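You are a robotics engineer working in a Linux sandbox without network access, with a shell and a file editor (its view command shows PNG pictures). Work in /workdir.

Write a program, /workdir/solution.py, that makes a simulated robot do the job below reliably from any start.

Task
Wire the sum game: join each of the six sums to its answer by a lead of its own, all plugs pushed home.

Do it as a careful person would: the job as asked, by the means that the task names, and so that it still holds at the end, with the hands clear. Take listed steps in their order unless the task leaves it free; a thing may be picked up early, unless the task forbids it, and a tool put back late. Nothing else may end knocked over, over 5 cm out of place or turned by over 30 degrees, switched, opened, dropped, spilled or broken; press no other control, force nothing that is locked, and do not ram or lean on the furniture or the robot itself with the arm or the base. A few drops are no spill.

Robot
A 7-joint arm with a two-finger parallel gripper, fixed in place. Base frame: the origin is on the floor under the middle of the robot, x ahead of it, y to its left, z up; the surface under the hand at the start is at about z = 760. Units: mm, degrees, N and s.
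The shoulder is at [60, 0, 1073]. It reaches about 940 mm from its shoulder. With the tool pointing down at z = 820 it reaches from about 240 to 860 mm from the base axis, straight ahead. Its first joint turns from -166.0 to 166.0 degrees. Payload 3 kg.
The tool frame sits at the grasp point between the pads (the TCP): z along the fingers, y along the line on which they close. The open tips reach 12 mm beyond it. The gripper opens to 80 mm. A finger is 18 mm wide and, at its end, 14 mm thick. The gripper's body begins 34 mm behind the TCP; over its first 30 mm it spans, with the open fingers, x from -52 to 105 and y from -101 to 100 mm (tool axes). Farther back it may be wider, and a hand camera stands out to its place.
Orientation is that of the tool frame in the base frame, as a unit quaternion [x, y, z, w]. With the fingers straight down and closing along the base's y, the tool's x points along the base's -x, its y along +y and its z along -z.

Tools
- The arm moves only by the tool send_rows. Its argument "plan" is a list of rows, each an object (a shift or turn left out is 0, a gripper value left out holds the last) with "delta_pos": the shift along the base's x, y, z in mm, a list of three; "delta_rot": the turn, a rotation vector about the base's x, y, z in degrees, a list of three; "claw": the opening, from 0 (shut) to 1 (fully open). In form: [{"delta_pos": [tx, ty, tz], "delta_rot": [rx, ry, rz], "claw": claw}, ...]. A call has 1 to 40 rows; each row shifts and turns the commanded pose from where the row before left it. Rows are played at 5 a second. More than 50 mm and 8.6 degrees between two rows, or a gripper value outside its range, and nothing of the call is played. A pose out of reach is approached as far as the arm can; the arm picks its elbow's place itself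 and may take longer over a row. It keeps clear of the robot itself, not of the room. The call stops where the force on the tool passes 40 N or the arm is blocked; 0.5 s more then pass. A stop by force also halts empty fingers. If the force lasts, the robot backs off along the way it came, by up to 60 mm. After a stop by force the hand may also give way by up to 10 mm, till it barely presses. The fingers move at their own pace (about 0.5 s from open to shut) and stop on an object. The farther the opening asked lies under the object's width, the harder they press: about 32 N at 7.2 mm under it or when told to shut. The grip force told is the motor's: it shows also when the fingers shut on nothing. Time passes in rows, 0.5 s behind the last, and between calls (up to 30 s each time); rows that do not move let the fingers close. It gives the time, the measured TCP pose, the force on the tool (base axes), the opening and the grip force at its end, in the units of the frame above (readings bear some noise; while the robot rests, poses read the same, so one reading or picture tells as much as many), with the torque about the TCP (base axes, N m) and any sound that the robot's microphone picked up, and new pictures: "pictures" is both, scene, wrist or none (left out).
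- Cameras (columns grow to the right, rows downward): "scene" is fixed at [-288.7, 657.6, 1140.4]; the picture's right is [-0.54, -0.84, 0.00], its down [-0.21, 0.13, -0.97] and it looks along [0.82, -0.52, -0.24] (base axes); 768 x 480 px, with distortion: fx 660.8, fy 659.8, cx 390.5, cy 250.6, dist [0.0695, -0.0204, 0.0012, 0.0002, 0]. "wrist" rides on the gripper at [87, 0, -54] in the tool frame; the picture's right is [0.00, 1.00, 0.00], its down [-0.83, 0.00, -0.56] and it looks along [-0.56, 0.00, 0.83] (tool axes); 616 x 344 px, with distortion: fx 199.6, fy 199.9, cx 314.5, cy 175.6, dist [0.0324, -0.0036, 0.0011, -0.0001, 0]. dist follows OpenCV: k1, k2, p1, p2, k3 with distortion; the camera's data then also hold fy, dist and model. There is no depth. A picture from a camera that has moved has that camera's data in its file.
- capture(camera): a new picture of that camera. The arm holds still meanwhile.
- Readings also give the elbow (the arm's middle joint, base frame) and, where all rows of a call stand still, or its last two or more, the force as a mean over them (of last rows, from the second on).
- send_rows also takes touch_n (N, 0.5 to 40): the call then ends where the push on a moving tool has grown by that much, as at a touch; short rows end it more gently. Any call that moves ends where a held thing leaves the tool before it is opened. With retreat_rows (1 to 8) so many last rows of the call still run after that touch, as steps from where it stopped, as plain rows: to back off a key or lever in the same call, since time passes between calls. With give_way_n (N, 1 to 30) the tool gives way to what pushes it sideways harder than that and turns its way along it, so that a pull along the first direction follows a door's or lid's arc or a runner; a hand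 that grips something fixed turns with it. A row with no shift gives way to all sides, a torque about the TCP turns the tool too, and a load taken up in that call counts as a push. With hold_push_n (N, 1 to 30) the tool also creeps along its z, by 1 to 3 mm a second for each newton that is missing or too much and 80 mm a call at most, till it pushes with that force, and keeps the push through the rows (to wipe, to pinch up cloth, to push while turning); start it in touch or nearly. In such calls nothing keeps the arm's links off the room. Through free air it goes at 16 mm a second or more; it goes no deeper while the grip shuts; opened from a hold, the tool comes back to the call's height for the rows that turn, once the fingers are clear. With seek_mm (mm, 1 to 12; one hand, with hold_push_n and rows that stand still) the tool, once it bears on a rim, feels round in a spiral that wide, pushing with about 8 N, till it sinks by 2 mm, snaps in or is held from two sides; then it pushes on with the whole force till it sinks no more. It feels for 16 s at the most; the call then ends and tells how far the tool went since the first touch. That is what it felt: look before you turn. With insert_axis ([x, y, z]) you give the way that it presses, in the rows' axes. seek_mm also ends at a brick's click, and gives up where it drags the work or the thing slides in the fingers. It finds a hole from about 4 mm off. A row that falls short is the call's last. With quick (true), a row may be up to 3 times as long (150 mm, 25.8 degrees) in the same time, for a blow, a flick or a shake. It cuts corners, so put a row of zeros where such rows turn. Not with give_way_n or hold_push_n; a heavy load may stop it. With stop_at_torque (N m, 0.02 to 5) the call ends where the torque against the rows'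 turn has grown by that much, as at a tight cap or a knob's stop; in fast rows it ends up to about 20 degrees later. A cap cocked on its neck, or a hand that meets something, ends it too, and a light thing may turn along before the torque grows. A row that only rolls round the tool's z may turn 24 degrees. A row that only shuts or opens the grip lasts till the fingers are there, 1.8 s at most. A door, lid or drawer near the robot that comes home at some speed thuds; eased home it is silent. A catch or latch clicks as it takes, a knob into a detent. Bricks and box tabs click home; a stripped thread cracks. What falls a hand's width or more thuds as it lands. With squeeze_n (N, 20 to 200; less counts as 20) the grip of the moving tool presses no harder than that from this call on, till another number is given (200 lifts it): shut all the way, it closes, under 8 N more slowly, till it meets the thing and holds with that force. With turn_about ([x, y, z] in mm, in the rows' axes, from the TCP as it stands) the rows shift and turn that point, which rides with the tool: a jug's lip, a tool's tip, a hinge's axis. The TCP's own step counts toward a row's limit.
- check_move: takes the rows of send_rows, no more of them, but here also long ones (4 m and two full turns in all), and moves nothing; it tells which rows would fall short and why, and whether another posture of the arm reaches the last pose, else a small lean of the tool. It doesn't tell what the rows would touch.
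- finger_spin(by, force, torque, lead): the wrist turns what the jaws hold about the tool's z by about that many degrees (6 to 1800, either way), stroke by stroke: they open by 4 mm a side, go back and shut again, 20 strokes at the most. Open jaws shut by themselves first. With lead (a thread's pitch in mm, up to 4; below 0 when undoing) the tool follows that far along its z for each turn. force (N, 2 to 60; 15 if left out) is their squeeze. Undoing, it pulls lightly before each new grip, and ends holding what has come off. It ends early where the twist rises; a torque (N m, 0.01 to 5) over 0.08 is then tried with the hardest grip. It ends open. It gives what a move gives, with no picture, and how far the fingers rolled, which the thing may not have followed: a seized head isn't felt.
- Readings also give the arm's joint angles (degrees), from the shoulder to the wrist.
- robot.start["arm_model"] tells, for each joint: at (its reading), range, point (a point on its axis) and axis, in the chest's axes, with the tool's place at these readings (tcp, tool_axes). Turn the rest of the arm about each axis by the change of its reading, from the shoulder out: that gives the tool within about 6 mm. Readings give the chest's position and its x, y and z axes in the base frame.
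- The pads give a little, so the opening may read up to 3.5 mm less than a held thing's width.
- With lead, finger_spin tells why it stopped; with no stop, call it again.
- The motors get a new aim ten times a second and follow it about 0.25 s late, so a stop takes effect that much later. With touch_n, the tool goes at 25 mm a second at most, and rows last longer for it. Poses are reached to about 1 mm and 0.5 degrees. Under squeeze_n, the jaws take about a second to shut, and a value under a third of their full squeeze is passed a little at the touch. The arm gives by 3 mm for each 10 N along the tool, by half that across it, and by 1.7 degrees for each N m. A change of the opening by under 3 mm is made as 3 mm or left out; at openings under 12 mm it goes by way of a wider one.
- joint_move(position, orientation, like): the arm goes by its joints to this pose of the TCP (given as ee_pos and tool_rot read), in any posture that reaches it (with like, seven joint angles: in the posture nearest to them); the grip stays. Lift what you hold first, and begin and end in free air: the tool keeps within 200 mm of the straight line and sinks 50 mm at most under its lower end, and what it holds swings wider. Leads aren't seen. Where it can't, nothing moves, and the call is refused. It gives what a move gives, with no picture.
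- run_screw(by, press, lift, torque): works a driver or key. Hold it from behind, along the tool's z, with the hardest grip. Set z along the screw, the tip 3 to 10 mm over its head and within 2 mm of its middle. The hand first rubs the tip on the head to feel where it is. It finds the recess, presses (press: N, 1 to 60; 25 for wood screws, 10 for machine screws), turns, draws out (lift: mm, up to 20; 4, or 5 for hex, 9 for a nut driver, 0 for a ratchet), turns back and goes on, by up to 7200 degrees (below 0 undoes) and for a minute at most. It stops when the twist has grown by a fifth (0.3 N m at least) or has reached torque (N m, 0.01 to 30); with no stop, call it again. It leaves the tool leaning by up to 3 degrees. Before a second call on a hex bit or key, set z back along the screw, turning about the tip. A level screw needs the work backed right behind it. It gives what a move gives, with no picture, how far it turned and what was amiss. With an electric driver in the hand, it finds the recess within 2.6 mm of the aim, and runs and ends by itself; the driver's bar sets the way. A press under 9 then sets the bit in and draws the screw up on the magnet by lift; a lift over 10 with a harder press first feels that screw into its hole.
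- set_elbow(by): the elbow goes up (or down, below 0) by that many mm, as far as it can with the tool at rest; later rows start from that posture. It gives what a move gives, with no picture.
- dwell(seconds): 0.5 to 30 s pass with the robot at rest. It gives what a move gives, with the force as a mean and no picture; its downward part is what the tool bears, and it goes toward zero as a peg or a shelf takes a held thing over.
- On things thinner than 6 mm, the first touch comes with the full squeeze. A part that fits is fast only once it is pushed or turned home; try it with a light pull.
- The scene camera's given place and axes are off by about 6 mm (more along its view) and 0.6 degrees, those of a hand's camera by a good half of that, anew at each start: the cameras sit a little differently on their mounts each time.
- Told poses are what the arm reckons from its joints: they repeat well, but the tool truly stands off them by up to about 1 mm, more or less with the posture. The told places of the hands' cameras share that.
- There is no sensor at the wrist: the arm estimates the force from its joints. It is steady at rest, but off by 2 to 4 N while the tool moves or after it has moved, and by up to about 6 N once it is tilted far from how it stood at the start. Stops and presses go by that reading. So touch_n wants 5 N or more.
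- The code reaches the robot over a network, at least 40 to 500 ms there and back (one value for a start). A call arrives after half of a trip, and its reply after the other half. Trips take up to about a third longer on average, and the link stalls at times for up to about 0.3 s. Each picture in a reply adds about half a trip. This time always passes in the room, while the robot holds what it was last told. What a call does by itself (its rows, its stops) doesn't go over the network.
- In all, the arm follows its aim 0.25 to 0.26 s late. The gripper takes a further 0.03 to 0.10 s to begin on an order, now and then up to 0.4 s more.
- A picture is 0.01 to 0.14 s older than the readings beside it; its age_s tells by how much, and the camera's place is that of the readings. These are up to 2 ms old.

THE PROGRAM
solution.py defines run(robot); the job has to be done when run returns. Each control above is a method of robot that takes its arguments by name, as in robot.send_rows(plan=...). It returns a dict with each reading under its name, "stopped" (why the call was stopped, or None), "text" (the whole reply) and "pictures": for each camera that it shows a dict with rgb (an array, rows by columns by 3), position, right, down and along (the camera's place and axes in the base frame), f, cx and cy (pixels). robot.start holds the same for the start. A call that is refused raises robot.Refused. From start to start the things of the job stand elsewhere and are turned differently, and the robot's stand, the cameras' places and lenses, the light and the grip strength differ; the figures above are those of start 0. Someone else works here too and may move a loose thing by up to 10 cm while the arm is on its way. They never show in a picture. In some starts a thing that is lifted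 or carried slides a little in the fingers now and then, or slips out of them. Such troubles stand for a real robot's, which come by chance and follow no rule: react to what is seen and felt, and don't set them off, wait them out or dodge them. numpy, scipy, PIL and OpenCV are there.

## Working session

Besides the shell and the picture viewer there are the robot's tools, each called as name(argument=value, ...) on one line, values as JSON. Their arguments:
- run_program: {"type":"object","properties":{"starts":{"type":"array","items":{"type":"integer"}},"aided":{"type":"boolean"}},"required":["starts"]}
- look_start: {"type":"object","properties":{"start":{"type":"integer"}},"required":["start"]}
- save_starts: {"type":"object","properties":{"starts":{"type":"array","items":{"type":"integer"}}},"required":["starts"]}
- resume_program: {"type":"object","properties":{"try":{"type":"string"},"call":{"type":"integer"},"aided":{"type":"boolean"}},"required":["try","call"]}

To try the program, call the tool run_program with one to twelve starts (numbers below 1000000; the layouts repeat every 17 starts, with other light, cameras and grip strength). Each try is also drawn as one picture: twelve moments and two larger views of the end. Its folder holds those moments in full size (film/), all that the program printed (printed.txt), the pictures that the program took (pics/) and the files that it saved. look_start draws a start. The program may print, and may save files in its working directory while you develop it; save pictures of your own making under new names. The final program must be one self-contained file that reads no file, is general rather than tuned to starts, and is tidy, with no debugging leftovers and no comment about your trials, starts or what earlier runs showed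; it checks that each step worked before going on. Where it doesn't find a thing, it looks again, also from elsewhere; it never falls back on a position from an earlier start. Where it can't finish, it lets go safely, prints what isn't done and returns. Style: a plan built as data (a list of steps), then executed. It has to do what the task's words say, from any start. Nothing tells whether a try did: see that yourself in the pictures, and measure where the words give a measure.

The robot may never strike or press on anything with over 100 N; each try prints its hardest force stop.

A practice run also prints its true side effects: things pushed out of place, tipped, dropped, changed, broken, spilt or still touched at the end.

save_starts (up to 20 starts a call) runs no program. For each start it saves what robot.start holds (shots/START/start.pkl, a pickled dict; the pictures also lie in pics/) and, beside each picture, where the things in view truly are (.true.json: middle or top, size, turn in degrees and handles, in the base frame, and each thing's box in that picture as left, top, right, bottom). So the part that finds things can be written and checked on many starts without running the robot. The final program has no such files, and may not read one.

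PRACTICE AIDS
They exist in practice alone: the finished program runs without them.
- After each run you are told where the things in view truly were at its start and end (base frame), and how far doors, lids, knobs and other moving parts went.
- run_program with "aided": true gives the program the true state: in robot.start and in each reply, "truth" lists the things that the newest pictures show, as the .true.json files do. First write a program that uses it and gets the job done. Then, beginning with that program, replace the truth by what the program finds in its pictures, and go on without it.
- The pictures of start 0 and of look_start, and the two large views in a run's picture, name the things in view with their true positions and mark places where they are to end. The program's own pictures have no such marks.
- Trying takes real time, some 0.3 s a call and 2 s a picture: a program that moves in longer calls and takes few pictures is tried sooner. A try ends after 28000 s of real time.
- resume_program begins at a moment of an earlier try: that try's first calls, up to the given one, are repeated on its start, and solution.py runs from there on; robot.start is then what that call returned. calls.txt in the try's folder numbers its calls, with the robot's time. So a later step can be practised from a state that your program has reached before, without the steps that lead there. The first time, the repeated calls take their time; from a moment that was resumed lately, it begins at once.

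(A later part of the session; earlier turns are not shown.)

View /workdir/v/a.png

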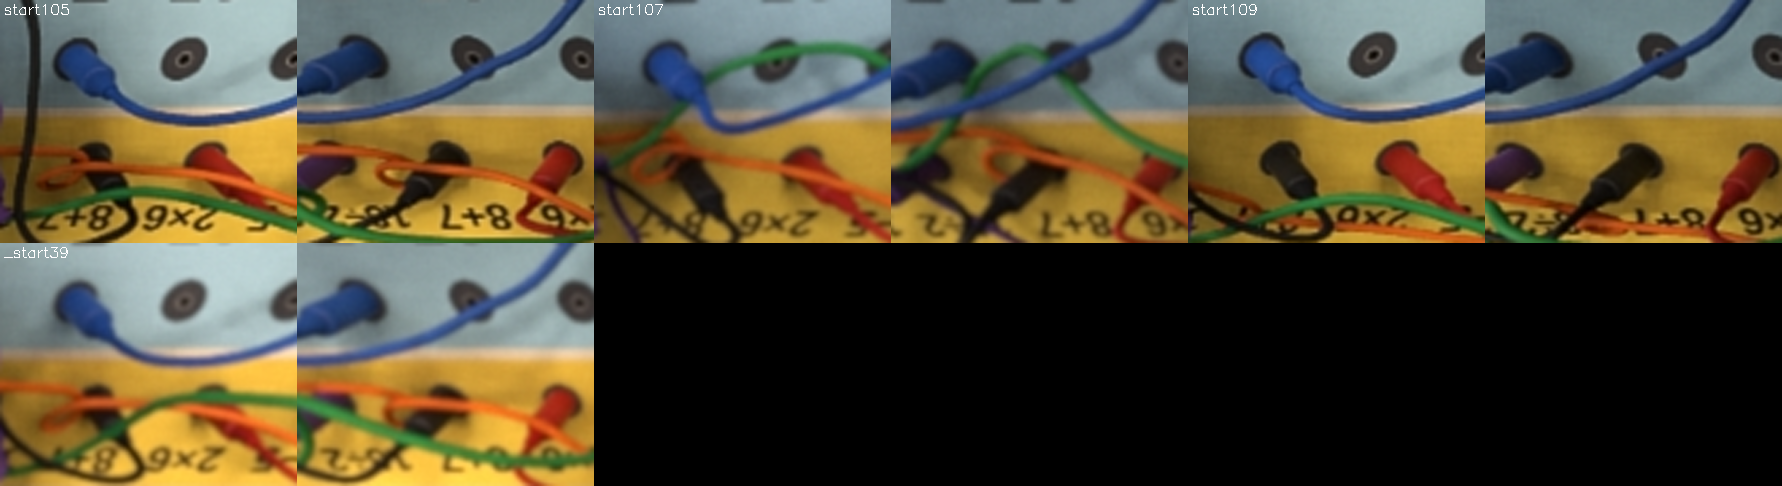

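```bash
cd /workdir && ls && ls dev src && wc -l src/*.py && cat dev/build.sh && cat src/f_work.py
```

```text
__pycache__
dev
pics
runs
shots
solution.py
src
start0
v
dev:
_state.py
build.sh
cal0.py
chk.py
chk2.py
chk3.py
crop.py
e1.py
e10.py
e11.py
e12.py
e13.py
e2.py
e3.py
e4.py
e5.py
e6.py
e7.py
e8.py
e9.py
ed.py
first2.py
first4.py
g1.py
g2.py
g3.py
g4.py
g5.py
g6.py
g7.py
hooks.py
lg.sh
lib0.py
mk_state.py
off.py
pr.sh
reb.py
seg.sh
src_016
src_017
src_023
sum.py
sweep.py
t1.py
t10.py
t2.py
t3.py
t4.py
t5.py
t6.py
t7.py
t8.py
t9.py
t_spot.py
tile.py
vis.py
x1.py
x2.py
x3.py
x4.py
x5.py
x6.py
x7.py

src:
a_core.py
b_box.py
c_read.py
d_plugs.py
e_bench.py
f_work.py
g_run.py
  376 src/a_core.py
  162 src/b_box.py
   58 src/c_read.py
  218 src/d_plugs.py
  169 src/e_bench.py
  463 src/f_work.py
   92 src/g_run.py
 1538 total
#!/bin/sh
# build.sh [extra dev files]: dev build; "final" gives the plain program
cd /workdir
if [ "$1" = final ]; then cat src/*.py > solution.py; else cat src/*.py dev/hooks.py "$@" > solution.py; fi
python3 -m py_compile solution.py && wc -l solution.py


# ---------------------------------------------------------------- the steps

TRAVEL = 110.0
GENTLE, FIRM, PRESS = 20, 200, 32.0
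LOOSE_OPENING = 15.0
BOX_VIEWS = (((0, 110), 85, 150, 0), ((0, 85), 30, 165, 28), ((0, 0), 0, 160, 30), ((0, 0), 0, 260, 10),
             ((0, -85), -30, 165, 28), ((0, -110), -75, 150, 0))


class Worker:
    """The steps of the job. Each one checks its result and raises Trouble if it is not as it should be."""

    def __init__(self, robot):
        self.arm = Arm(robot)
        self.bench = None
        self.grip = None
        self.held = None
        self.sightings = []
        self.proud = 0.0
        self.not_home = set()

    @property
    def top_z(self):
        return self.bench.box.origin[2] if self.bench else TABLE_Z + 45

    # ---- looking

    def travel(self, goal, height=TRAVEL, **options):
        self.arm.travel(goal, self.top_z + height, **options)

    def look_at(self, target, heading, distance, tilt=25.0):
        self.travel(viewpoint(target, heading, distance, tilt), opening=None if self.held else FULL_OPENING)
        if not self.held:
            self.arm.untwist()
        return self.arm.look()

    def look_out(self):
        """A first frame of the box, from high up, and a view that shows all of it."""
        arm, top, start = self.arm, self.top_z, heading_of(self.arm.position)
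        arm.grip(FULL_OPENING)
        for bearing in start + np.array([0, -35, 35, 70, 0, -70]):
            arm.swing(Pose(level(bearing) * 600 + UP * (top + 235), bearing + 180, 20))
            box = place_box(arm.look(), top, 4)
            if box:
                view = self.look_at(box.origin, box.heading + 180, 300, 15)
                box = place_box(view, top, 10)
            if box:
                return box, view
        raise Trouble("the box is not to be seen")

    def survey(self):
        """Finds the box, the mat and the leads, and returns the sums with their sockets."""
        self.bench = None
        box, overview = self.look_out()
        views = [self.look_at(box.world(xy), box.heading + 180 + turn, distance, tilt)
                 for xy, turn, distance, tilt in BOX_VIEWS]
        for _ in range(2):
            self.arm.mount, box, error = calibrate(views, box)
        if error > 0.8:
            raise Trouble("the views of the box do not agree")
        top = map_top(views, box)
        pairs = read_pairs(top, box)
        overview.remount(self.arm.mount)
        ends = [self.look_at(box.world((-30, side * 265), -BOX_HEIGHT), box.heading + 180 + side * 15, 280)
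                for side in (-1, 1)]
        self.bench = Bench(box, top, *find_mat([overview, views[3]] + ends, box))
        for view, side in zip(ends, (-1, 1)):
            self.note_plugs(view, side)
            for plug in self.bench.lying:
                tint = tint_of_plug(view, self.bench.white, plug)
                if (self.bench.side_of(plug.front) == side and plug.score > 0.72
                        and all(np.linalg.norm(tint - lead.tint) > 0.3 for lead in self.bench.leads)):
                    self.bench.leads.append(Lead(tint, plug.front))
        if len(self.bench.leads) != len(pairs):
            raise Trouble(f"{len(self.bench.leads)} leads are seen for {len(pairs)} sums")
        return pairs

    def note_plugs(self, view, side):
        """Notes the plugs and cords that lie on one half of the mat."""
        bench = self.bench
        sheet = Sheet(bench.mat.lifted(BODY_RADIUS), MAT_HALF / (1, 2) - 3, 1.5, (0, side * MAT_HALF[1] / 2))
        alike = likeness(view, bench.white) * (1 - box_outline(view, bench.box))
        bench.strewn = np.vstack([bench.strewn[bench.box.local(bench.strewn)[:, 1] * side < 0],
                                  sheet.points[view.sample(alike * view.clear(), sheet.points) > 0.6]])
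        fits = [fit_lying(view, likeness(view, bench.white, tint_of_plug(view, bench.white, plug)), plug)
                for plug in spot_plugs(view, alike, sheet, 0.75)]
        bench.lying = [plug for plug in bench.lying if bench.side_of(plug.front) != side]
        bench.lying += [plug for plug in fits if plug.score > 0.65 and not bench.on_box(plug.at(BODY / 2), 12)]

    def follow_box(self, view):
        """Brings the box's frame up to date from a view, and from others if need be; returns how far it moved."""
        bench = self.bench
        box = track_box(view, bench.box, bench.top)
        for turn in (0, -40, 40):
            if box is None:
                view = self.look_at(bench.box.origin, bench.box.heading + 180 + turn, 230, 15)
                guesses = (bench.box, spot_box(view, bench.box.origin[2]))
                box = next(filter(None, (track_box(view, guess, bench.top) for guess in guesses if guess)), None)
        if box is None:
            raise Trouble("the box is not to be seen")
        moved = np.linalg.norm(box.world(SOCKETS) - bench.box.world(SOCKETS), axis=1).max()
        bench.box = box
        return moved

    def loose_plugs(self, view, lead, centre, reach):
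        """The lead's plugs that lie within reach of a point, on the mat or on the box."""
        bench, plugs = self.bench, []
        alike = likeness(view, bench.white, lead.tint)
        pixels = np.stack(np.indices(alike.shape)[::-1], -1).astype(float)
        for socket in lead.sockets:
            alike = alike * (1 - silhouette(view, Plug(bench.socket(socket), -UP), pixels))
        on_box = box_outline(view, bench.box)
        for frame, mask, shown in ((bench.mat, alike, 1 - on_box), (bench.box, widened(alike), on_box)):
            sheet = Sheet(frame.lifted(BODY_RADIUS), (reach, reach), 1.5, frame.local(centre))
            fits = [fit_lying(view, mask, plug) for plug in spot_plugs(view, mask * shown, sheet)]
            plugs += [plug for plug in fits if plug.score > 0.62 and bench.on_mat(plug.at(BODY / 2), 8.0)
                      and bench.on_box(plug.at(BODY / 2)) == (frame is bench.box)]
        return sorted(plugs, key=lambda plug: -plug.score)[:2 - len(lead.sockets)]

    def find(self, lead):
        """The lead's loose plug that is easiest to take, and the grip for it."""
        bench = self.bench
        side = bench.side_of(lead.place)
        places = [(lead.place, 15 * side), (bench.mat.world((0, side * 250)), -45 * side), (bench.box.origin, 0),
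                  (bench.mat.world((0, -side * 250)), -15 * side), (bench.mat.world((-100, 0)), 40)]
        for place, turn in places:
            view = self.look_at(place, bench.mat.heading + 180 + turn, 260)
            bench.box = track_box(view, bench.box, bench.top) or bench.box
            self.note_plugs(view, bench.side_of(place))
            choices = [(plug, bench.best_grip(plug)) for plug in self.loose_plugs(view, lead, place, 200)]
            choices = [(plug, grip) for plug, grip in choices if grip]
            if choices:
                return min(choices, key=lambda choice: (GRIPS.index(choice[1]), bench.mat.local(choice[0].front)[0]))
        raise Trouble("no plug of the lead is seen where it can be taken")

    def see_held(self, view, lead):
        plug = fit_held(view, likeness(view, self.bench.white, lead.tint), self.held)
        if self.arm.opening < 9.0 or plug.score < 0.5:
            raise Trouble("the plug is no longer held by its body")
        return plug

    def sight(self, view, lead):
        """Notes where the front of the plug that stands in the fingers shows, with no cord before it."""
        front = fit_rim(view, view.from_tool(self.see_held(view, lead).front))
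        self.sightings = self.sightings[-1:] + [(front - view.tcp) @ view.tool]

    def inspect(self):
        """Looks at the box from three places, and takes the sockets whose plugs have come out off their leads."""
        bench = self.bench
        views = [self.look_at(bench.box.world((0, y), BODY / 2), bench.box.heading + 180, 220, 0)
                 for y in (-125, 0, 125)]
        self.follow_box(views[1])
        bare = see_through(views, bench.box, bench.top)
        for lead in bench.leads:
            lead.sockets = [socket for socket in lead.sockets if bare[socket] < 0.4]

    # ---- handling

    def take(self, lead, socket):
        """Takes a loose plug of the lead by its rear; one that lies badly for that is first moved."""
        for _ in range(4):
            if self.pick(lead):
                return
            self.put_down(lead, socket)
        raise Trouble("the plug does not come to lie well")

    def pick(self, lead):
        """Lifts a loose plug of the lead; True if it is held so that it can be stood up."""
        arm, bench = self.arm, self.bench
        plug, grip = self.find(lead)
        for _ in range(3):
            lead.place = plug.front
            self.travel(grip.pose(plug).shifted(UP * 60), opening=PICK_OPENING)
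            near = self.loose_plugs(arm.look(), lead, plug.front, 70)
            if not near:
                raise Trouble("the plug is not where it was seen")
            before, plug = plug, min(near, key=lambda other: np.linalg.norm(other.front - plug.front))
            still = np.linalg.norm(plug.front - before.front) < 15 and plug.axis @ before.axis > 0.9
            if still and bench.allows(grip, plug):
                break
            grip = bench.best_grip(plug)
            if grip is None:
                raise Trouble("there is no room to take the plug")
        else:
            raise Trouble("the plug does not lie still")
        pose = grip.pose(plug)
        arm.go(pose.shifted(UP * 40), pose.shifted(UP * 8), step=15.0)
        arm.go(pose.shifted(UP * 6))
        for _ in range(2):
            if arm.position[2] > pose.position[2] + 2.0:
                arm.lower(arm.position[2] - pose.position[2] + 3.0, 7.0)
        short = arm.position[2] - pose.position[2]
        arm.grip(0.0, squeeze_n=GENTLE)
        if arm.opening < 2.0:
            arm.grip(PICK_OPENING)
            bench.missed.append(pose)
            raise Trouble("the fingers did not get hold of the plug")
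        aligned = Plug(plug.front, level(pose.heading + 180 * (abs(grip.turn) > 90)))
        self.grip, self.held = grip, aligned.in_tool(arm.position, arm.axes)
        self.held.front[1] = 0.0
        bench.lying = [other for other in bench.lying if other.distance(plug.at(BODY / 2)) > BODY_RADIUS]
        arm.lift(50.0)
        return grip.by_rear and short < 2.6 and 9.5 < arm.opening < 12.5

    def put_down(self, lead, socket):
        """Lays the held plug where it is easy to take again."""
        arm, bench = self.arm, self.bench
        grip = Grip(self.grip.tilt, 180 * (abs(self.grip.turn) > 90))
        anchor = (lead.sockets + [socket])[0]
        side = bench.side_of(bench.socket(anchor) if lead.sockets else arm.position)
        spot = bench.free_spot(side, anchor, grip, lead.spots)
        lead.spots.append(spot)
        self.travel(grip.pose(spot).shifted(UP * 30))
        arm.lower(30.0, 7.0, step=3.0)
        arm.grip(PICK_OPENING)
        self.held, lead.place = None, spot.front
        arm.lift(50.0)

    def stand_up(self, lead, socket):
        """Strokes the pin along an end wall of the box, so that the plug swings in line with the fingers."""
        arm, bench = self.arm, self.bench
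        side = bench.side_of(arm.position)
        for _ in range(3):
            wall, heading = bench.wall(side)
            self.travel(Pose(wall + UP * TRAVEL - level(heading) * 10, heading, 20.0))
            view = arm.look()
            seen = self.see_held(view, lead)
            if self.follow_box(view) < 15.0:
                break
        wall, heading = bench.wall(side)
        ahead, pivot = level(heading), pad_exit(self.grip.tilt)
        length = np.linalg.norm(seen.at(-PIN) - pivot) - 1.5

        def pose(done, back=0.0):
            slope = np.radians(self.grip.tilt + (90 - self.grip.tilt) * done)
            out = 2 + length * np.cos(slope) + back - 0.6 * done
            height = -20 + 14 * done + length * np.sin(slope) - 1.3 * back / np.tan(slope)
            return Pose(wall - ahead * out + UP * height - tool_axes(heading, 0) @ pivot, heading)

        self.travel(pose(0, 4).shifted(UP * 45 - ahead * 5))
        arm.go(pose(0, 4), step=8.0)
        arm.move(*[pose(done) for done in np.linspace(0, 1, 13)], step=2.0, squeeze_n=GENTLE)
        arm.go(arm.aim.shifted(-ahead * 6), step=3.0, squeeze_n=FIRM)
        self.held = Plug(STANDING.front + (0, 0, length - 30), STANDING.axis)
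        arm.lift(40.0)
        lead.place, self.sightings = wall - ahead * 40, []
        self.sight(arm.look(), lead)
        if abs(self.sightings[0][2] - STANDING.front[2]) > 9.0:
            raise Trouble("the plug did not stand up")

    def lay_out(self, lead, socket):
        """Lifts the lead till its other plug hangs free, and lays that one down on the way to the socket."""
        if lead.sockets:
            return
        arm, bench = self.arm, self.bench
        heading = arm.aim.heading
        foot = bench.mat.world((-89, bench.side_of(arm.position) * 340))
        start, end = foot + level(heading) * 35, bench.socket(socket) - UP * BOX_HEIGHT
        arm.go(arm.aim.shifted(UP * 40), Pose(start + UP * 350, heading), step=20.0)
        arm.robot.dwell(seconds=1.0)
        arc = ((0, 310), (45, 270), (100, 220), (150, 170), (180, 146))
        arm.go(*[Pose(start + unit(end - start) * way + UP * height, heading) for way, height in arc], step=15.0)
        lead.place = foot + unit(end - foot) * 40
        bench.lying.append(Plug(lead.place + UP * BODY_RADIUS, unit(foot - end)))

    def over(self, point, heading):
        """The pose that brings the tip of the held plug to a point."""
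        return Pose(point - tool_axes(heading, 0) @ self.held.at(-PIN), heading)

    @property
    def tip(self):
        return self.held.from_tool(self.arm.position, self.arm.axes).at(-PIN)

    def insert(self, lead, socket):
        """Feels the pin into a socket and pushes it in as far as it goes with ease."""
        arm, bench = self.arm, self.bench
        heading, misses = bench.approach(socket, arm.aim.heading), []
        for _ in range(5):
            self.travel(Pose(bench.beside(socket, heading) + UP * TRAVEL, heading))
            view = arm.look()
            self.sight(view, lead)
            if self.follow_box(view) > 8.0:
                continue
            hole = Frame(self.gauge(socket, heading), heading)
            self.sweep(hole)
            if self.probe(hole, misses) and self.seat(hole):
                arm.grip(LOOSE_OPENING)
                self.held = None
                lead.sockets.append(socket)
                return
        raise Trouble("the pin does not find the hole")

    def gauge(self, socket, heading):
        """Sets the pin on the top beside a socket to learn how the plug sits in the hand; returns the hole's place.

        Of the last three sightings of the plug, one that disagrees with the others is left out. A front that is a
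        little off its usual place means that the plug is held off it; only what goes beyond that is a lean.
        """
        arm, bench = self.arm, self.bench
        longest = max(front[2] for front in self.sightings)
        self.travel(Pose(bench.beside(socket, heading) + UP * (longest + PIN + 7.0) + level(heading) * 3.5, heading))
        arm.sink(3.0)
        if not arm.touch(20):
            raise Trouble("the pin did not meet the box")
        view = arm.look()
        bench.box = track_box(view, bench.box, bench.top) or bench.box
        hole = bench.socket(socket)
        eye, length = (view.position - view.tcp) @ view.tool, view.tcp[2] - hole[2] - PIN
        fronts = [eye + (front - eye) * (length - eye[2]) / (front[2] - eye[2]) for front in self.sightings]
        fronts = np.array(fronts + [(fit_rim(view, view.from_tool(fronts[-1])) - view.tcp) @ view.tool])
        gaps = np.linalg.norm(fronts[:, None] - fronts, axis=-1)
        front = fronts[gaps[gaps.sum(1).argmin()] < 1.8].mean(0)
        lever = (front - self.grip.pivot) * (1, 0, 1)
        self.held = Plug(front, unit(lever - np.clip(lever * (1, 0, 0), -1.3, 1.3)))
        arm.lift(arm.lag + 2.0)
        if abs(self.held.axis[0]) > np.sin(np.radians(12.0)):
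            raise Trouble("the plug does not stand straight in the fingers")
        disc = fit_disc(view, hole)
        return disc if disc is not None and np.linalg.norm(disc - hole) < 1.5 else hole

    def sweep(self, hole):
        """Strokes the pin outwards all round a socket, just above the top: a cord under the plug would keep it out."""
        stroke = ((0, 7.0), (0, 1.4), (0, 1.4), (17, 1.4), (17, 1.4), (17, 7.0))
        poses = [self.over(hole.world(level(way)[:2] * reach, height), hole.heading)
                 for way in range(0, 360, 60) for reach, height in stroke]
        self.arm.go(self.arm.aim.shifted(UP * 5.0), *poses, poses[0], step=6.0)

    def probe(self, hole, misses):
        """Dips the pin at the likeliest places round the origin of `hole`; True once it sinks in."""
        arm = self.arm
        for _ in range(5):
            arm.settle(self.over(hole.world(next_probe(misses), 2.0), hole.heading))
            arm.sink(4.5)
            if self.tip[2] < hole.origin[2] - 1.1:
                return True
            misses.append(hole.local(self.tip))
            arm.lift(4.5)
        return False

    def seat(self, hole):
        """Rights a plug whose tip is in the hole and works it in; True if it is in, else it is lifted out."""
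        arm, length = self.arm, self.held.front[2] - self.grip.pivot[2]
        depth, middle = hole.origin[2] - self.tip[2], hole.world(hole.local(self.tip) * (0, 1))
        self.held = Plug(self.held.at(length) + length * STANDING.axis, STANDING.axis)
        flush = self.over(middle, hole.heading)
        arm.move(flush.shifted(-UP * (depth + 1.0)), step=1.5)
        for sway in (2.0, 4.0, 0.0):
            depth = flush.position[2] - arm.push(12.0, flush.position[2] - PIN - 3.0)
            if depth > 6.5 or not sway:
                break
            loop = [level(hole.heading) * np.cos(turn) + level(hole.heading + 90) * np.sin(turn) * 0.4
                    for turn in np.arange(12) * np.pi / 4]
            arm.move(*[flush.shifted(sway * way - UP * (depth + 3.0)) for way in loop + [np.zeros(3)]])
            arm.sink(-arm.lag)
        if 6.2 < depth < PIN + 3.0:
            self.proud = max(PIN - depth, 0.0)
            return True
        arm.lift(depth + 3.0)
        return False

    def press(self, lead, socket):
        """Presses the plug just seated home. If it springs back, a cord is caught under it, and is combed out."""
        across, along = self.bench.box.heading + 180, self.arm.aim.heading
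        springy = self.bear_down(lead, socket, self.proud)
        for heading, way in itertools.product((across, along), (1, -1)):
            if springy:
                self.comb(socket, heading, way)
                springy = self.bear_down(lead, socket, 2.0)
        if springy:
            self.not_home.add(socket)
        self.arm.lift(55.0)

    def bear_down(self, lead, socket, proud):
        """Pushes on the shoulder of a plug that stands so much proud; True if it springs back as the push eases."""
        arm, level_z = self.arm, self.bench.socket(socket)[2] + BODY + FINGERTIP
        home, gap = arm.aim.shifted(UP * (level_z - arm.aim.position[2])), proud
        for slant, height in ((0.2, proud), (0.3, 0.0), (0.1, 0.0)):
            if not self.clasp(home, height + 1.8):
                break
            gap = arm.push(PRESS, level_z - 4.0, slant) - level_z
            springy = arm.position[2] - level_z - gap > 0.6
            arm.grip(LOOSE_OPENING)
            if -1.8 < gap < (4.8 if springy else 3.0):
                return springy
        self.tug(lead, socket, home.shifted(UP * (np.clip(gap, 0.0, 6.0) - 9.0)))
        return False

    def comb(self, socket, heading, way):
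        """Draws the fingertips along the top on both sides of a plug, forwards or backwards."""
        foot, ahead = Pose(self.bench.socket(socket) + UP * (FINGERTIP + 1.0), heading), level(heading) * way * PAD_HALF
        above, start, end = foot.shifted(UP * 30.0), foot.shifted(-ahead), foot.shifted(ahead)
        self.arm.move(above, start.shifted(UP * 20.0), start, start, end, end, end.shifted(UP * 20.0), above,
                      step=4.0, opening=LOOSE_OPENING + 3.0)
        self.arm.go(above)

    def clasp(self, home, height):
        """Shuts the fingers on a plug's strain relief, which is thinner than its body and thicker than its cord."""
        arm = self.arm
        for _ in range(5):
            arm.move(home.shifted(UP * height), step=4.0)
            arm.grip(0.0, squeeze_n=GENTLE)
            width = arm.opening
            if 5.5 < width < 9.0:
                return True
            arm.grip(LOOSE_OPENING)
            height += 3.0 if width >= 9.0 else -3.0
            if height < -1.5:
                break
        return False

    def tug(self, lead, socket, pose):
        """Tries with a light pull whether a plug is fast in its socket; one that is not is drawn out."""
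        arm = self.arm
        arm.move(pose, step=3.0, touch_n=10.0)
        arm.grip(0.0, squeeze_n=FIRM)
        arm.aim = arm.pose
        arm.sink(-2.5)
        if arm.opening > 5.5 and arm.lag < -1.6:
            arm.sink(-arm.lag)
            arm.grip(LOOSE_OPENING)
            return
        lead.sockets.remove(socket)
        self.held = STANDING if arm.opening > 5.5 else None
        raise Trouble("the plug does not go home")

    # ---- getting out of trouble

    def recover(self, lead, socket):
        """Gets the hand clear and empty after a step has failed. What resists a lift is let go where it is."""
        arm = self.arm
        for _ in range(2):
            try:
                if self.held and arm.opening > 2.0:
                    start = arm.aim
                    if not arm.move(start.shifted(UP * 30.0), step=3.0, touch_n=7.0):
                        arm.move(start, step=3.0)
                        break
                    self.put_down(lead, socket)
                break
            except Trouble as trouble:
                print(f"putting the plug down: {trouble}")
        self.withdraw()

    def withdraw(self):
        """Lets go, and raises the hand clear of the cords."""
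        arm, self.held = self.arm, None
        with contextlib.suppress(Trouble):
            arm.aim = arm.pose
            arm.grip(max(arm.opening, LOOSE_OPENING))
            arm.move(arm.aim.shifted(UP * max(self.top_z + TRAVEL + 30.0 - arm.position[2], 0.0)), step=12.0)
            arm.untwist()


def next_probe(misses):
    """Where the hole most likely is, given the places where the pin has missed it."""
    grid = np.stack(np.mgrid[-6:6.1:0.2, -6:6.1:0.2], -1)
    chance = (1 + np.sum((grid / (1.7, 0.8)) ** 2, -1)) ** -2.5
    for miss in misses:
        chance *= 1 - 0.95 * np.exp(-(np.linalg.norm(grid - miss, axis=-1) / 1.0) ** 4)
    chance = ndimage.gaussian_filter(chance, 2.5)
    return grid[np.unravel_index(chance.argmax(), chance.shape)]
```

```bash
cd /workdir && cat src/a_core.py src/e_bench.py src/g_run.py
```

```text
"""Wire the sum game: read the sums, then join each one to its answer by a lead.

A plug lies flat but has to go in upright. It is taken by its rear with the hand
leaning, stood up in the fingers by stroking its pin along an end wall of the box,
felt into its socket and pressed home on its shoulder. Units: mm, degrees, N.
"""
import contextlib
import itertools
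import operator
import re
from dataclasses import dataclass, field

import cv2
import numpy as np
from scipy import ndimage
from scipy.optimize import least_squares
from scipy.spatial import ConvexHull
from scipy.spatial.transform import Rotation

UP = np.array([0.0, 0.0, 1.0])
TABLE_Z = 760.0

# The box, in its own frame: x towards the sums, y along the rows to the left.
BOX_HALF = np.array([74.0, 153.0])
BOX_HEIGHT = 35.5
SUMS, ANSWERS = range(6), range(6, 13)
SOCKETS = np.array([(22.0, 49.0 * (2.5 - i)) for i in range(6)]
                   + [(-22.0, 42.0 * (3 - i)) for i in range(7)])
LABELS = SOCKETS + [(31.0 if i in SUMS else -31.0, 0.0) for i in range(13)]
DISC_RADIUS = 8.0
MAT_HALF = np.array([124.0, 415.0])

# A lead: pin, body and strain relief of each plug, and how far the cord lies out from a socket without a pull.
PIN, BODY, RELIEF, BODY_RADIUS = 14.0, 25.0, 10.0, 6.0
CORD_REACH = 208.0

# The hand, in the tool frame.
FINGERTIP, PAD_HALF = 12.0, 9.0
WRIST_BACK, WRIST_REACH = 210.0, 782.0
SHOULDER = np.array([60.0, 0.0, 1073.0])
FULL_OPENING = 80.0


class Trouble(Exception):
    """A step did not work out; it may be tried again."""


def unit(vector):
    vector = np.asarray(vector, float)
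    return vector / np.linalg.norm(vector)


def level(heading):
    """The horizontal unit vector of a heading."""
    return np.array([np.cos(np.radians(heading)), np.sin(np.radians(heading)), 0.0])


def heading_of(vector):
    return float(np.degrees(np.arctan2(vector[1], vector[0])))


def wrap(angle):
    return (angle + 180.0) % 360.0 - 180.0


def tool_axes(heading, tilt):
    """Tool axes with the camera towards a heading; a positive tilt lifts the camera side."""
    ahead, sin, cos = level(heading), np.sin(np.radians(tilt)), np.cos(np.radians(tilt))
    x, z = ahead * cos + UP * sin, ahead * sin - UP * cos
    return np.column_stack([x, np.cross(z, x), z])


@dataclass
class Pose:
    """A place of the TCP, with the heading of the camera side and the hand's tilt."""
    position: np.ndarray
    heading: float
    tilt: float = 0.0

    @property
    def axes(self):
        return tool_axes(self.heading, self.tilt)

    @property
    def wrist(self):
        return self.position - WRIST_BACK * self.axes[:, 2]

    @property
    def roll(self):
        """About what the last joint reads in this pose."""
        return wrap(heading_of(self.wrist - SHOULDER) + 225.0 - self.heading) - 45.0

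    @property
    def unwound_heading(self):
        """The heading, counted in such a way that turning to it stays within the last joint's range."""
        return heading_of(self.wrist - SHOULDER) + 180.0 - self.roll

    @property
    def feasible(self):
        """Within reach and within the last joint's range, and with the wrist not stretched straight."""
        outward = self.wrist - SHOULDER
        lean = self.tilt * np.cos(np.radians(self.heading - heading_of(outward)))
        return np.linalg.norm(outward) < WRIST_REACH and -195.0 < self.roll < 108.0 and lean < 16.0

    def shifted(self, shift):
        return Pose(self.position + shift, self.heading, self.tilt)


@dataclass
class Frame:
    """A level frame: its origin and the heading of its x axis."""
    origin: np.ndarray
    heading: float

    @property
    def axes(self):
        return np.array([level(self.heading), level(self.heading + 90.0)])

    def world(self, xy, height=0.0):
        return self.origin + np.asarray(xy, float) @ self.axes + height * UP

    def local(self, point):
        return (np.asarray(point, float) - self.origin) @ self.axes.T

    def lifted(self, height):
        return Frame(self.origin + height * UP, self.heading)


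def fit_frame(local, world):
    """The level frame that best carries points of its own onto world points."""
    a, b = local - local.mean(0), (world - world.mean(0))[:, :2]
    heading = np.degrees(np.arctan2(np.sum(a[:, 0] * b[:, 1] - a[:, 1] * b[:, 0]), np.sum(a * b)))
    turned = Frame(np.zeros(3), heading)
    return Frame(world.mean(0) - turned.world(local.mean(0)), heading)


class View:
    """A wrist picture with its camera. `mount` corrects the told camera pose: a shift and a turn."""

    def __init__(self, picture, reading, mount):
        self.picture = picture
        self.rgb = picture["rgb"]
        self.tcp = np.array(reading["ee_pos"], float)
        self.tool = Rotation.from_quat(reading["tool_rot"]).as_matrix()
        self.opening = reading["grip_width"]
        self.remount(mount)

    def remount(self, mount):
        told = np.column_stack([self.picture[axis] for axis in ("right", "down", "along")])
        self.position = np.asarray(self.picture["position"], float) + told @ mount[:3]
        self.axes = told @ Rotation.from_rotvec(np.radians(mount[3:6])).as_matrix()

    def project(self, points):
        """Pixels of world points; far outside the picture for points out of view."""
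        x, y, z = np.moveaxis((np.asarray(points, float) - self.position) @ self.axes, -1, 0)
        z = np.maximum(z, 0.3 * np.hypot(x, y) + 1e-6)
        x, y = x / z, y / z
        k1, k2, p1, p2, k3 = self.picture["dist"]
        r2 = x * x + y * y
        bend = np.minimum(r2, 4.0)
        gain = 1 + bend * (k1 + bend * (k2 + bend * k3))
        u = x * gain + 2 * p1 * x * y + p2 * (r2 + 2 * x * x)
        v = y * gain + p1 * (r2 + 2 * y * y) + 2 * p2 * x * y
        return np.stack([self.picture["cx"] + self.picture["f"] * u,
                         self.picture["cy"] + self.picture["fy"] * v], -1)

    def from_tool(self, points):
        return self.tcp + np.asarray(points, float) @ self.tool.T

    def clear(self):
        """1 where the picture is not covered by the fingers."""
        mask = np.ones(self.rgb.shape[:2], np.float32)
        gap = self.opening / 2
        tip = list(itertools.product((-11, 11), (gap - 1, gap + 17), (-10, 14)))
        root = list(itertools.product((-12, 14), (gap + 8, gap + 36), (-36, -22)))
        for side, part in itertools.product((-1, 1), (tip, tip[::2] + root)):
            corners = self.project(self.from_tool(np.array(part) * (1, side, 1)))
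            cv2.fillConvexPoly(mask, cv2.convexHull(corners.astype(np.int32)), 0.0)
        return mask

    def sample(self, image, points):
        """An image's values at a grid of world points; 0 out of view."""
        pixels = self.project(points).astype(np.float32)
        return cv2.remap(image.astype(np.float32), pixels[..., 0], pixels[..., 1], cv2.INTER_LINEAR)


class Sheet:
    """A grid of points on a level frame, laid out like a map: x up, y to the left."""

    def __init__(self, frame, half, step, centre=(0.0, 0.0)):
        self.frame, self.step = frame, step
        count = np.round(np.asarray(half, float) / step).astype(int)
        self.corner = np.asarray(centre, float) + count * step
        self.shape = tuple(2 * count + 1)
        self.xy = self.local(np.stack(np.indices(self.shape), -1))
        self.points = frame.world(self.xy)

    def local(self, cells):
        return self.corner - np.asarray(cells, float) * self.step

    def cells(self, xy):
        return (self.corner - np.asarray(xy, float)) / self.step


class Arm:
    """Moves the hand through poses and keeps the latest readings."""

    def __init__(self, robot):
        self.robot = robot
        self.reading = robot.start
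        self.aim = self.pose
        self.mount = np.zeros(6)

    @property
    def position(self):
        return np.array(self.reading["ee_pos"], float)

    @property
    def axes(self):
        return Rotation.from_quat(self.reading["tool_rot"]).as_matrix()

    @property
    def pose(self):
        x, y, z = self.axes.T
        return Pose(self.position, heading_of(np.cross(UP, y)) + 0.0, float(np.degrees(np.arctan2(x[2], -z[2]))))

    @property
    def opening(self):
        return self.reading["grip_width"]

    @property
    def force(self):
        return np.array(self.reading["contact_force"], float)

    @property
    def lag(self):
        """How far the hand stays above its aim. It gives by about 1 mm for each 3 N that it bears."""
        return self.position[2] - self.aim.position[2]

    def rows(self, poses, step):
        """Rows that lead through the poses, at most `step` mm each."""
        rows, last, axes = [], self.aim, self.aim.axes
        if Rotation.from_matrix(axes @ self.axes.T).magnitude() > np.radians(2.0):
            axes = self.axes
        for pose in poses:
            shift = pose.position - last.position
            turn, lean = pose.unwound_heading - last.unwound_heading, pose.tilt - last.tilt
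            count = int(np.ceil(max(np.linalg.norm(shift) / step, np.hypot(turn, lean) / 8.0, 1e-6)))
            for part in np.arange(1, count + 1) / count:
                following = tool_axes(last.heading + part * turn, last.tilt + part * lean)
                rotation = np.degrees(Rotation.from_matrix(following @ axes.T).as_rotvec())
                rotation *= min(1.0, 8.5 / (np.linalg.norm(rotation) + 1e-9))
                rows.append({"delta_pos": (shift / count).tolist(), "delta_rot": rotation.tolist()})
                axes = Rotation.from_rotvec(np.radians(rotation)).as_matrix() @ axes
            last = pose
        return rows

    def send(self, rows, **options):
        """Plays rows; True if nothing stopped them."""
        try:
            self.reading = self.robot.send_rows(plan=rows, **options)
        except self.robot.Refused as refusal:
            self.aim = self.pose
            raise Trouble(f"a move was refused: {refusal}") from refusal
        if self.reading["stopped"]:
            self.aim = self.pose
        return not self.reading["stopped"]

    def move(self, *poses, step=35.0, opening=None, **options):
        """Goes through the poses; True if it was not stopped on the way."""
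        rows = self.rows(poses, step)
        if opening is not None:
            rows[0]["claw"] = opening / FULL_OPENING
        if not all(self.send(rows[first:first + 40], **options) for first in range(0, len(rows), 40)):
            return False
        self.aim = poses[-1]
        return True

    def go(self, *poses, **options):
        """Goes through the poses in free air."""
        if not self.move(*poses, **options):
            raise Trouble(f"the arm was stopped: {self.reading['stopped']}")
        error = self.position - poses[-1].position
        self.aim = self.aim.shifted(0.5 * error)
        if np.linalg.norm(error) > 6.0:
            self.aim = self.pose
            raise Trouble("the arm fell short of a pose")

    def travel(self, goal, height, **options):
        """Goes to a goal by way of a height; wide turns are made with the hand upright."""
        start = self.aim
        first = start.shifted(UP * max(height - start.position[2], 0.0))
        last = goal.shifted(UP * max(height - goal.position[2], 0.0))
        poses = [first]
        if abs(goal.unwound_heading - start.unwound_heading) > 60.0:
            way = last.position - first.position
            poses += [Pose(first.position + 0.2 * way, start.heading, min(start.tilt, 10.0)),
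                      Pose(first.position + 0.8 * way, goal.heading, min(goal.tilt, 10.0))]
        self.go(*poses, last, goal, **options)

    def swing(self, pose):
        """Goes to a pose in free air by the joints, so that it ends with the elbow up and the upper arm untwisted."""
        posture = [heading_of(pose.wrist), 25.0, 0.0, 100.0, 0.0, 70.0, pose.roll]
        try:
            self.reading = self.robot.joint_move(position=pose.position.tolist(), like=posture,
                                                 orientation=Rotation.from_matrix(pose.axes).as_quat().tolist())
            self.aim = self.pose
        except self.robot.Refused:
            self.go(pose)

    def untwist(self):
        if abs(self.reading["joint angles"][2]) > 50.0:
            self.swing(self.pose)

    def lower(self, depth, force, step=1.5):
        """Lowers the hand till it meets a force; True if it did."""
        return not self.move(self.aim.shifted(-UP * depth), step=step, touch_n=force)

    def settle(self, pose):
        """Goes to a pose nearby, and corrects what it is off to the side."""
        for _ in range(3):
            self.go(pose, step=6.0)
            if np.linalg.norm((self.position - pose.position)[:2]) < 0.35:
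                break

    def sink(self, depth):
        """Lowers the aim, whatever the hand bears on."""
        self.move(self.aim.shifted(-UP * depth), step=2.0)

    def touch(self, depth):
        """Lowers the hand by single millimetres till it bears lightly on something; True if it does."""
        for _ in range(depth):
            if self.lag < 1.6:
                self.sink(1.0)
        return self.lag >= 1.6

    def push(self, force, floor, slant=0.2):
        """Pushes straight down till it bears a force or reaches a floor, then eases off; returns the height reached.

        The loaded arm creeps away from its base, which would jam a pin; `slant` and the felt side force undo that.
        """
        start, idle, aside = self.aim, self.force, np.zeros(3)
        inward = -unit(start.position * (1, 1, 0))
        for _ in range(14):
            load = self.force - idle
            if load[2] > force - 2.0 or self.position[2] < floor:
                break
            lag = self.lag + min((force - load[2]) / 2.4, 3.5)
            aside += 0.08 * load * (1, 1, 0)
            self.move(start.shifted(aside + inward * slant * lag + UP * (self.position[2] - start.position[2] - lag)),
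                      step=2.0)
        height = self.position[2]
        self.move(start.shifted(UP * (height - start.position[2])), step=2.5)
        return height

    def lift(self, height, **options):
        self.go(self.aim.shifted(UP * height), step=12.0, **options)

    def grip(self, opening, **options):
        self.send([{"claw": opening / FULL_OPENING}, {}], **options)

    def look(self):
        self.reading = self.robot.dwell(seconds=0.5)
        picture = self.robot.capture(camera="wrist")["pictures"]["wrist"]
        return View(picture, self.reading, self.mount)


def viewpoint(target, heading, distance, tilt=25.0):
    """A pose within reach whose camera looks at a point from a distance, well clear of the fingers."""
    in_tool = np.array([87.0, 0.0, -54.0]) + distance * unit([-0.42, 0.0, 0.91])
    for lean in np.arange(tilt, -11.0, -5.0):
        pose = Pose(np.asarray(target, float) - tool_axes(heading, lean) @ in_tool, heading, lean)
        if pose.feasible:
            return pose
    outward = pose.wrist - SHOULDER
    return pose.shifted(unit(outward) * min(WRIST_REACH - np.linalg.norm(outward), 0.0))


# ---------------------------------------------------------------- choosing grips and places

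PICK_OPENING = 24.0
REAR_GRIP = 17.5
STANDING = Plug(np.array([-2.6, 0.0, 31.0]), np.array([0.0, 0.0, 1.0]))


def block(*ranges):
    """A grid of points that fills a block."""
    sides = [np.linspace(low, high, int(np.ceil((high - low) / 8.0)) + 1) for low, high in ranges]
    return np.stack(np.meshgrid(*sides), -1).reshape(-1, 3)


HAND = np.vstack([
    block((-PAD_HALF, PAD_HALF), (PICK_OPENING / 2, PICK_OPENING / 2 + 14), (-12, FINGERTIP)),
    block((-PAD_HALF, PAD_HALF), (-PICK_OPENING / 2 - 14, -PICK_OPENING / 2), (-12, FINGERTIP)),
    block((-17, 17), (-101, 101), (-36, -36)),
    block((-32, 32), (-101, 101), (-64, -64)),
    block((-52, -20), (-32, 32), (-53, -45)),
    block((70, 105), (-22, 22), (-44, -36)),
    [level(angle) * 50 + (0, 0, z) for angle in range(90, 271, 9) for z in range(-88, -137, -8)],
])


def pad_exit(tilt):
    """Where the axis of a lying plug leaves the pads, in the tool frame, with the fingertips on the mat."""
    return np.array([BODY_RADIUS / np.sin(np.radians(tilt)) - PAD_HALF, 0.0, FINGERTIP])


@dataclass
class Grip:
    """A way to take a lying plug. One with a steep tilt takes its rear, so that it can be stood up."""
    tilt: float
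    turn: float

    @property
    def by_rear(self):
        return self.tilt > 30.0

    @property
    def pivot(self):
        """About where the plug turns between the pads, in the tool frame."""
        return pad_exit(self.tilt) - (2.2, 0.0, 4.0)

    def pose(self, plug):
        heading, tilt = plug.heading + self.turn, np.radians(self.tilt)
        axes = tool_axes(heading, self.tilt)
        if self.by_rear:
            return Pose(plug.at(REAR_GRIP) - axes @ pad_exit(self.tilt), heading, self.tilt)
        depth = FINGERTIP + (PAD_HALF * np.sin(tilt) - BODY_RADIUS) / np.cos(tilt)
        return Pose(plug.at(BODY / 2) - depth * axes[:, 2], heading, self.tilt)


GRIPS = sorted((Grip(tilt, turn) for tilt in (45, 40, 35) for turn in (0, -8, 8, -16, 16, -24, 24)),
               key=lambda grip: 0.5 * abs(grip.turn) - grip.tilt)
GRIPS += [Grip(tilt, flip + turn) for turn in (0, -12, 12, -24, 24) for tilt in (15, 0) for flip in (0, 180)]


@dataclass
class Lead:
    """A lead: its colour, where a loose plug of it was last, the sockets that it is in, and where it was put down."""
    tint: np.ndarray
    place: np.ndarray
    sockets: list = field(default_factory=list)
    spots: list = field(default_factory=list)


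@dataclass
class Bench:
    """What is known of the work place.

    `lying` are the loose plugs, `missed` the poses in which the fingers shut on nothing, and `strewn` the points of
    the mat that plugs and cords cover.
    """
    box: Frame
    top: np.ndarray
    mat: Frame
    white: np.ndarray
    leads: list = field(default_factory=list)
    lying: list = field(default_factory=list)
    missed: list = field(default_factory=list)
    strewn: np.ndarray = field(default_factory=lambda: np.empty((0, 3)))

    @property
    def filled(self):
        return [socket for lead in self.leads for socket in lead.sockets]

    def socket(self, index):
        return self.box.world(SOCKETS[index])

    def side_of(self, point):
        return 1 if self.box.local(point)[1] > 0 else -1

    def on_box(self, points, margin=0.0):
        return np.all(abs(self.box.local(points)) < BOX_HALF + margin, -1)

    def on_mat(self, points, margin=0.0):
        return np.all(abs(self.mat.local(points)) < MAT_HALF + margin, -1)

    def ground(self, points, taken):
        """The height that the hand has to keep above. Other things stand close behind and beside the mat."""
        x, y = self.mat.local(points).T
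        beyond = np.maximum(x - MAT_HALF[0], abs(y) - MAT_HALF[1])
        height = self.mat.origin[2] + np.select([beyond > 140, beyond > 70, beyond > 36], [190, 70, 47], -2.0)
        height[self.on_box(points, 4.0)] = self.box.origin[2] + (3.0 if not self.on_box(taken.front) else -2.0)
        for index in self.filled:
            near = np.linalg.norm((points - self.socket(index))[:, :2], axis=1) < BODY_RADIUS + 7
            height[near] = self.box.origin[2] + BODY + RELIEF + 3
        for plug in self.lying:
            if plug.distance(taken.at(BODY / 2)) > BODY_RADIUS:
                near = plug.distance(points) < BODY_RADIUS + 3
                height[near] = np.maximum(height[near], plug.front[2] + BODY_RADIUS + 1)
        return height

    def allows(self, grip, plug):
        pose = grip.pose(plug)
        if not pose.feasible or any(np.linalg.norm(pose.position - other.position) < 4.0 for other in self.missed):
            return False
        points = pose.position + HAND @ pose.axes.T
        return bool(np.all(points[:, 2] > self.ground(points, plug)))

    def best_grip(self, plug):
        return next((grip for grip in GRIPS if self.allows(grip, plug)), None)

    def free_spot(self, side, socket, grip, used):
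        """A new place where a grip can lay a plug so that it is easy to take, within the cord's reach of a socket."""
        def merit(plug):
            astray = [Plug(plug.front + level(self.box.heading + way) * 12, level(plug.heading + turn))
                      for way, turn in ((0, 12), (90, -12), (180, 12), (270, -12), (90, 12), (270, 12))]
            ease = np.mean([any(self.allows(grip, other) for grip in GRIPS[:10]) for other in astray])
            room = min([np.min(other.distance(plug.at(np.array([0.0, BODY])))) for other in self.lying] + [70.0])
            room += np.min(plug.distance(self.strewn), initial=30.0)
            span = np.linalg.norm((plug.at(BODY + RELIEF + 30) - self.socket(socket))[:2])
            bend = abs(wrap(plug.heading - heading_of(plug.front - self.socket(socket))))
            again = sum(np.linalg.norm(plug.at(BODY) - other.at(BODY)) < 25 for other in used)
            return (1.5 * ease + room / 70 - max(span - CORD_REACH, 0) / 15 - bend / 150 - again
                    - self.mat.local(plug.front)[0] / 300)

        spots = [Plug(self.mat.world((x, side * y), BODY_RADIUS), level(self.mat.heading + side * heading))
                 for x in (-85, -60, -35, 0, 40) for y in (250, 275, 300, 330) for heading in (90, 115, 135, 155)]
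        return max([plug for plug in spots if self.allows(grip, plug)] or spots, key=merit)

    def wall(self, side):
        """A free place on an end wall of the box, at the height of its top, and the heading towards it."""
        def room(x):
            way = self.box.world([(x, side * (BOX_HALF[1] + out)) for out in (0, 15)])
            return min([np.min(plug.distance(way)) for plug in self.lying] + [20.0])

        place = (max((-40, -25, -55, -10, 5, 20), key=room), side * BOX_HALF[1])
        return self.box.world(place), self.box.heading - side * 90

    def approach(self, socket, heading):
        """A heading for the camera at a socket, near to a given one, with a free line of sight."""
        def hindrance(turn):
            sight = self.socket(socket) + np.outer((15, 30, 45, 60), level(heading + turn))
            gaps = [np.linalg.norm(sight - self.socket(other), axis=1).min()
                    for other in self.filled if other != socket]
            reachable = Pose(self.socket(socket) + UP * 50, heading + turn).feasible
            return abs(turn) / 15 - min(gaps + [20.0]) - 100 * reachable

        return heading + min((0, -25, 25, -50, 50, -75, 75), key=hindrance)

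    def beside(self, socket, heading):
        """A place on the top next to a socket, to its left or right as the camera looks, away from other plugs."""
        places = [self.socket(socket) + level(heading + turn) * 13 for turn in (90, -90)]
        return max(places, key=lambda place: min([np.linalg.norm(place - self.socket(other)) for other in self.filled]
                                                 + [40.0 + abs(self.box.local(place)[0]) / 10]))


# ---------------------------------------------------------------- the plan

ATTEMPTS, ROUNDS = 4, 3
PLUG_IN = (Worker.take, Worker.stand_up, Worker.lay_out, Worker.insert, Worker.press)


@dataclass
class Step:
    """Putting one plug of a lead into one socket, by a series of the worker's actions."""
    name: str
    lead: Lead
    socket: int
    actions: tuple
    after: tuple = ()

    @property
    def done(self):
        return self.socket in self.lead.sockets

    @property
    def due(self):
        return not self.done and all(step.done for step in self.after)


def make_plan(bench, pairs):
    """Outer sockets go first, and pairs close together last, for their cords fall along the rows.

    Each lead starts at the socket nearest to its end of the box, and front leads go first.
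    """
    def nearest_first(lead, sockets):
        return sorted(sockets, key=lambda socket: -bench.side_of(lead.place) * SOCKETS[socket][1])

    def lateness(pair):
        first, second = SOCKETS[list(pair[1:])]
        return np.linalg.norm(first - second) < 100.0, -max(abs(first[1]), abs(second[1]))

    def cost(leads):
        return sum((BOX_HALF[1] - bench.side_of(lead.place) * SOCKETS[nearest_first(lead, sockets)[0]][1]) ** 2
                   - 0.01 * turn * bench.mat.local(lead.place)[0]
                   for turn, (lead, (_, *sockets)) in enumerate(zip(leads, pairs)))

    pairs, plan = sorted(pairs, key=lateness), []
    for lead, (text, *sockets) in zip(min(itertools.permutations(bench.leads), key=cost), pairs):
        first, second = nearest_first(lead, sockets)
        plan.append(Step(f"the first plug for {text}", lead, first, PLUG_IN))
        plan.append(Step(f"the second plug for {text}", lead, second, PLUG_IN, after=(plan[-1],)))
    return plan


def carry_out(worker, step):
    for _ in range(ATTEMPTS):
        try:
            for action in step.actions:
                action(worker, step.lead, step.socket)
            return
        except Trouble as trouble:
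            print(f"{step.name}: {trouble}")
            worker.recover(step.lead, step.socket)
            if step.done:
                return


def draw_up_plan(worker):
    """The plan for what the worker sees; an empty one if the scene cannot be made out."""
    for _ in range(ATTEMPTS):
        try:
            pairs = worker.survey()
            return make_plan(worker.bench, pairs)
        except Trouble as trouble:
            print(f"looking round: {trouble}")
            worker.withdraw()
    return []


def run(robot):
    worker = Worker(robot)
    plan = draw_up_plan(worker)
    for _ in range(ROUNDS if plan else 0):
        for step in plan:
            if step.due:
                carry_out(worker, step)
        try:
            worker.inspect()
        except Trouble as trouble:
            print(f"checking the plugs: {trouble}")
        if all(step.done for step in plan):
            break
    worker.withdraw()
    undone = ", ".join(step.name for step in plan if not step.done or step.socket in worker.not_home)
    print("All sums are joined to their answers." if plan and not undone else f"Not done: {undone or 'all the sums'}.")
```

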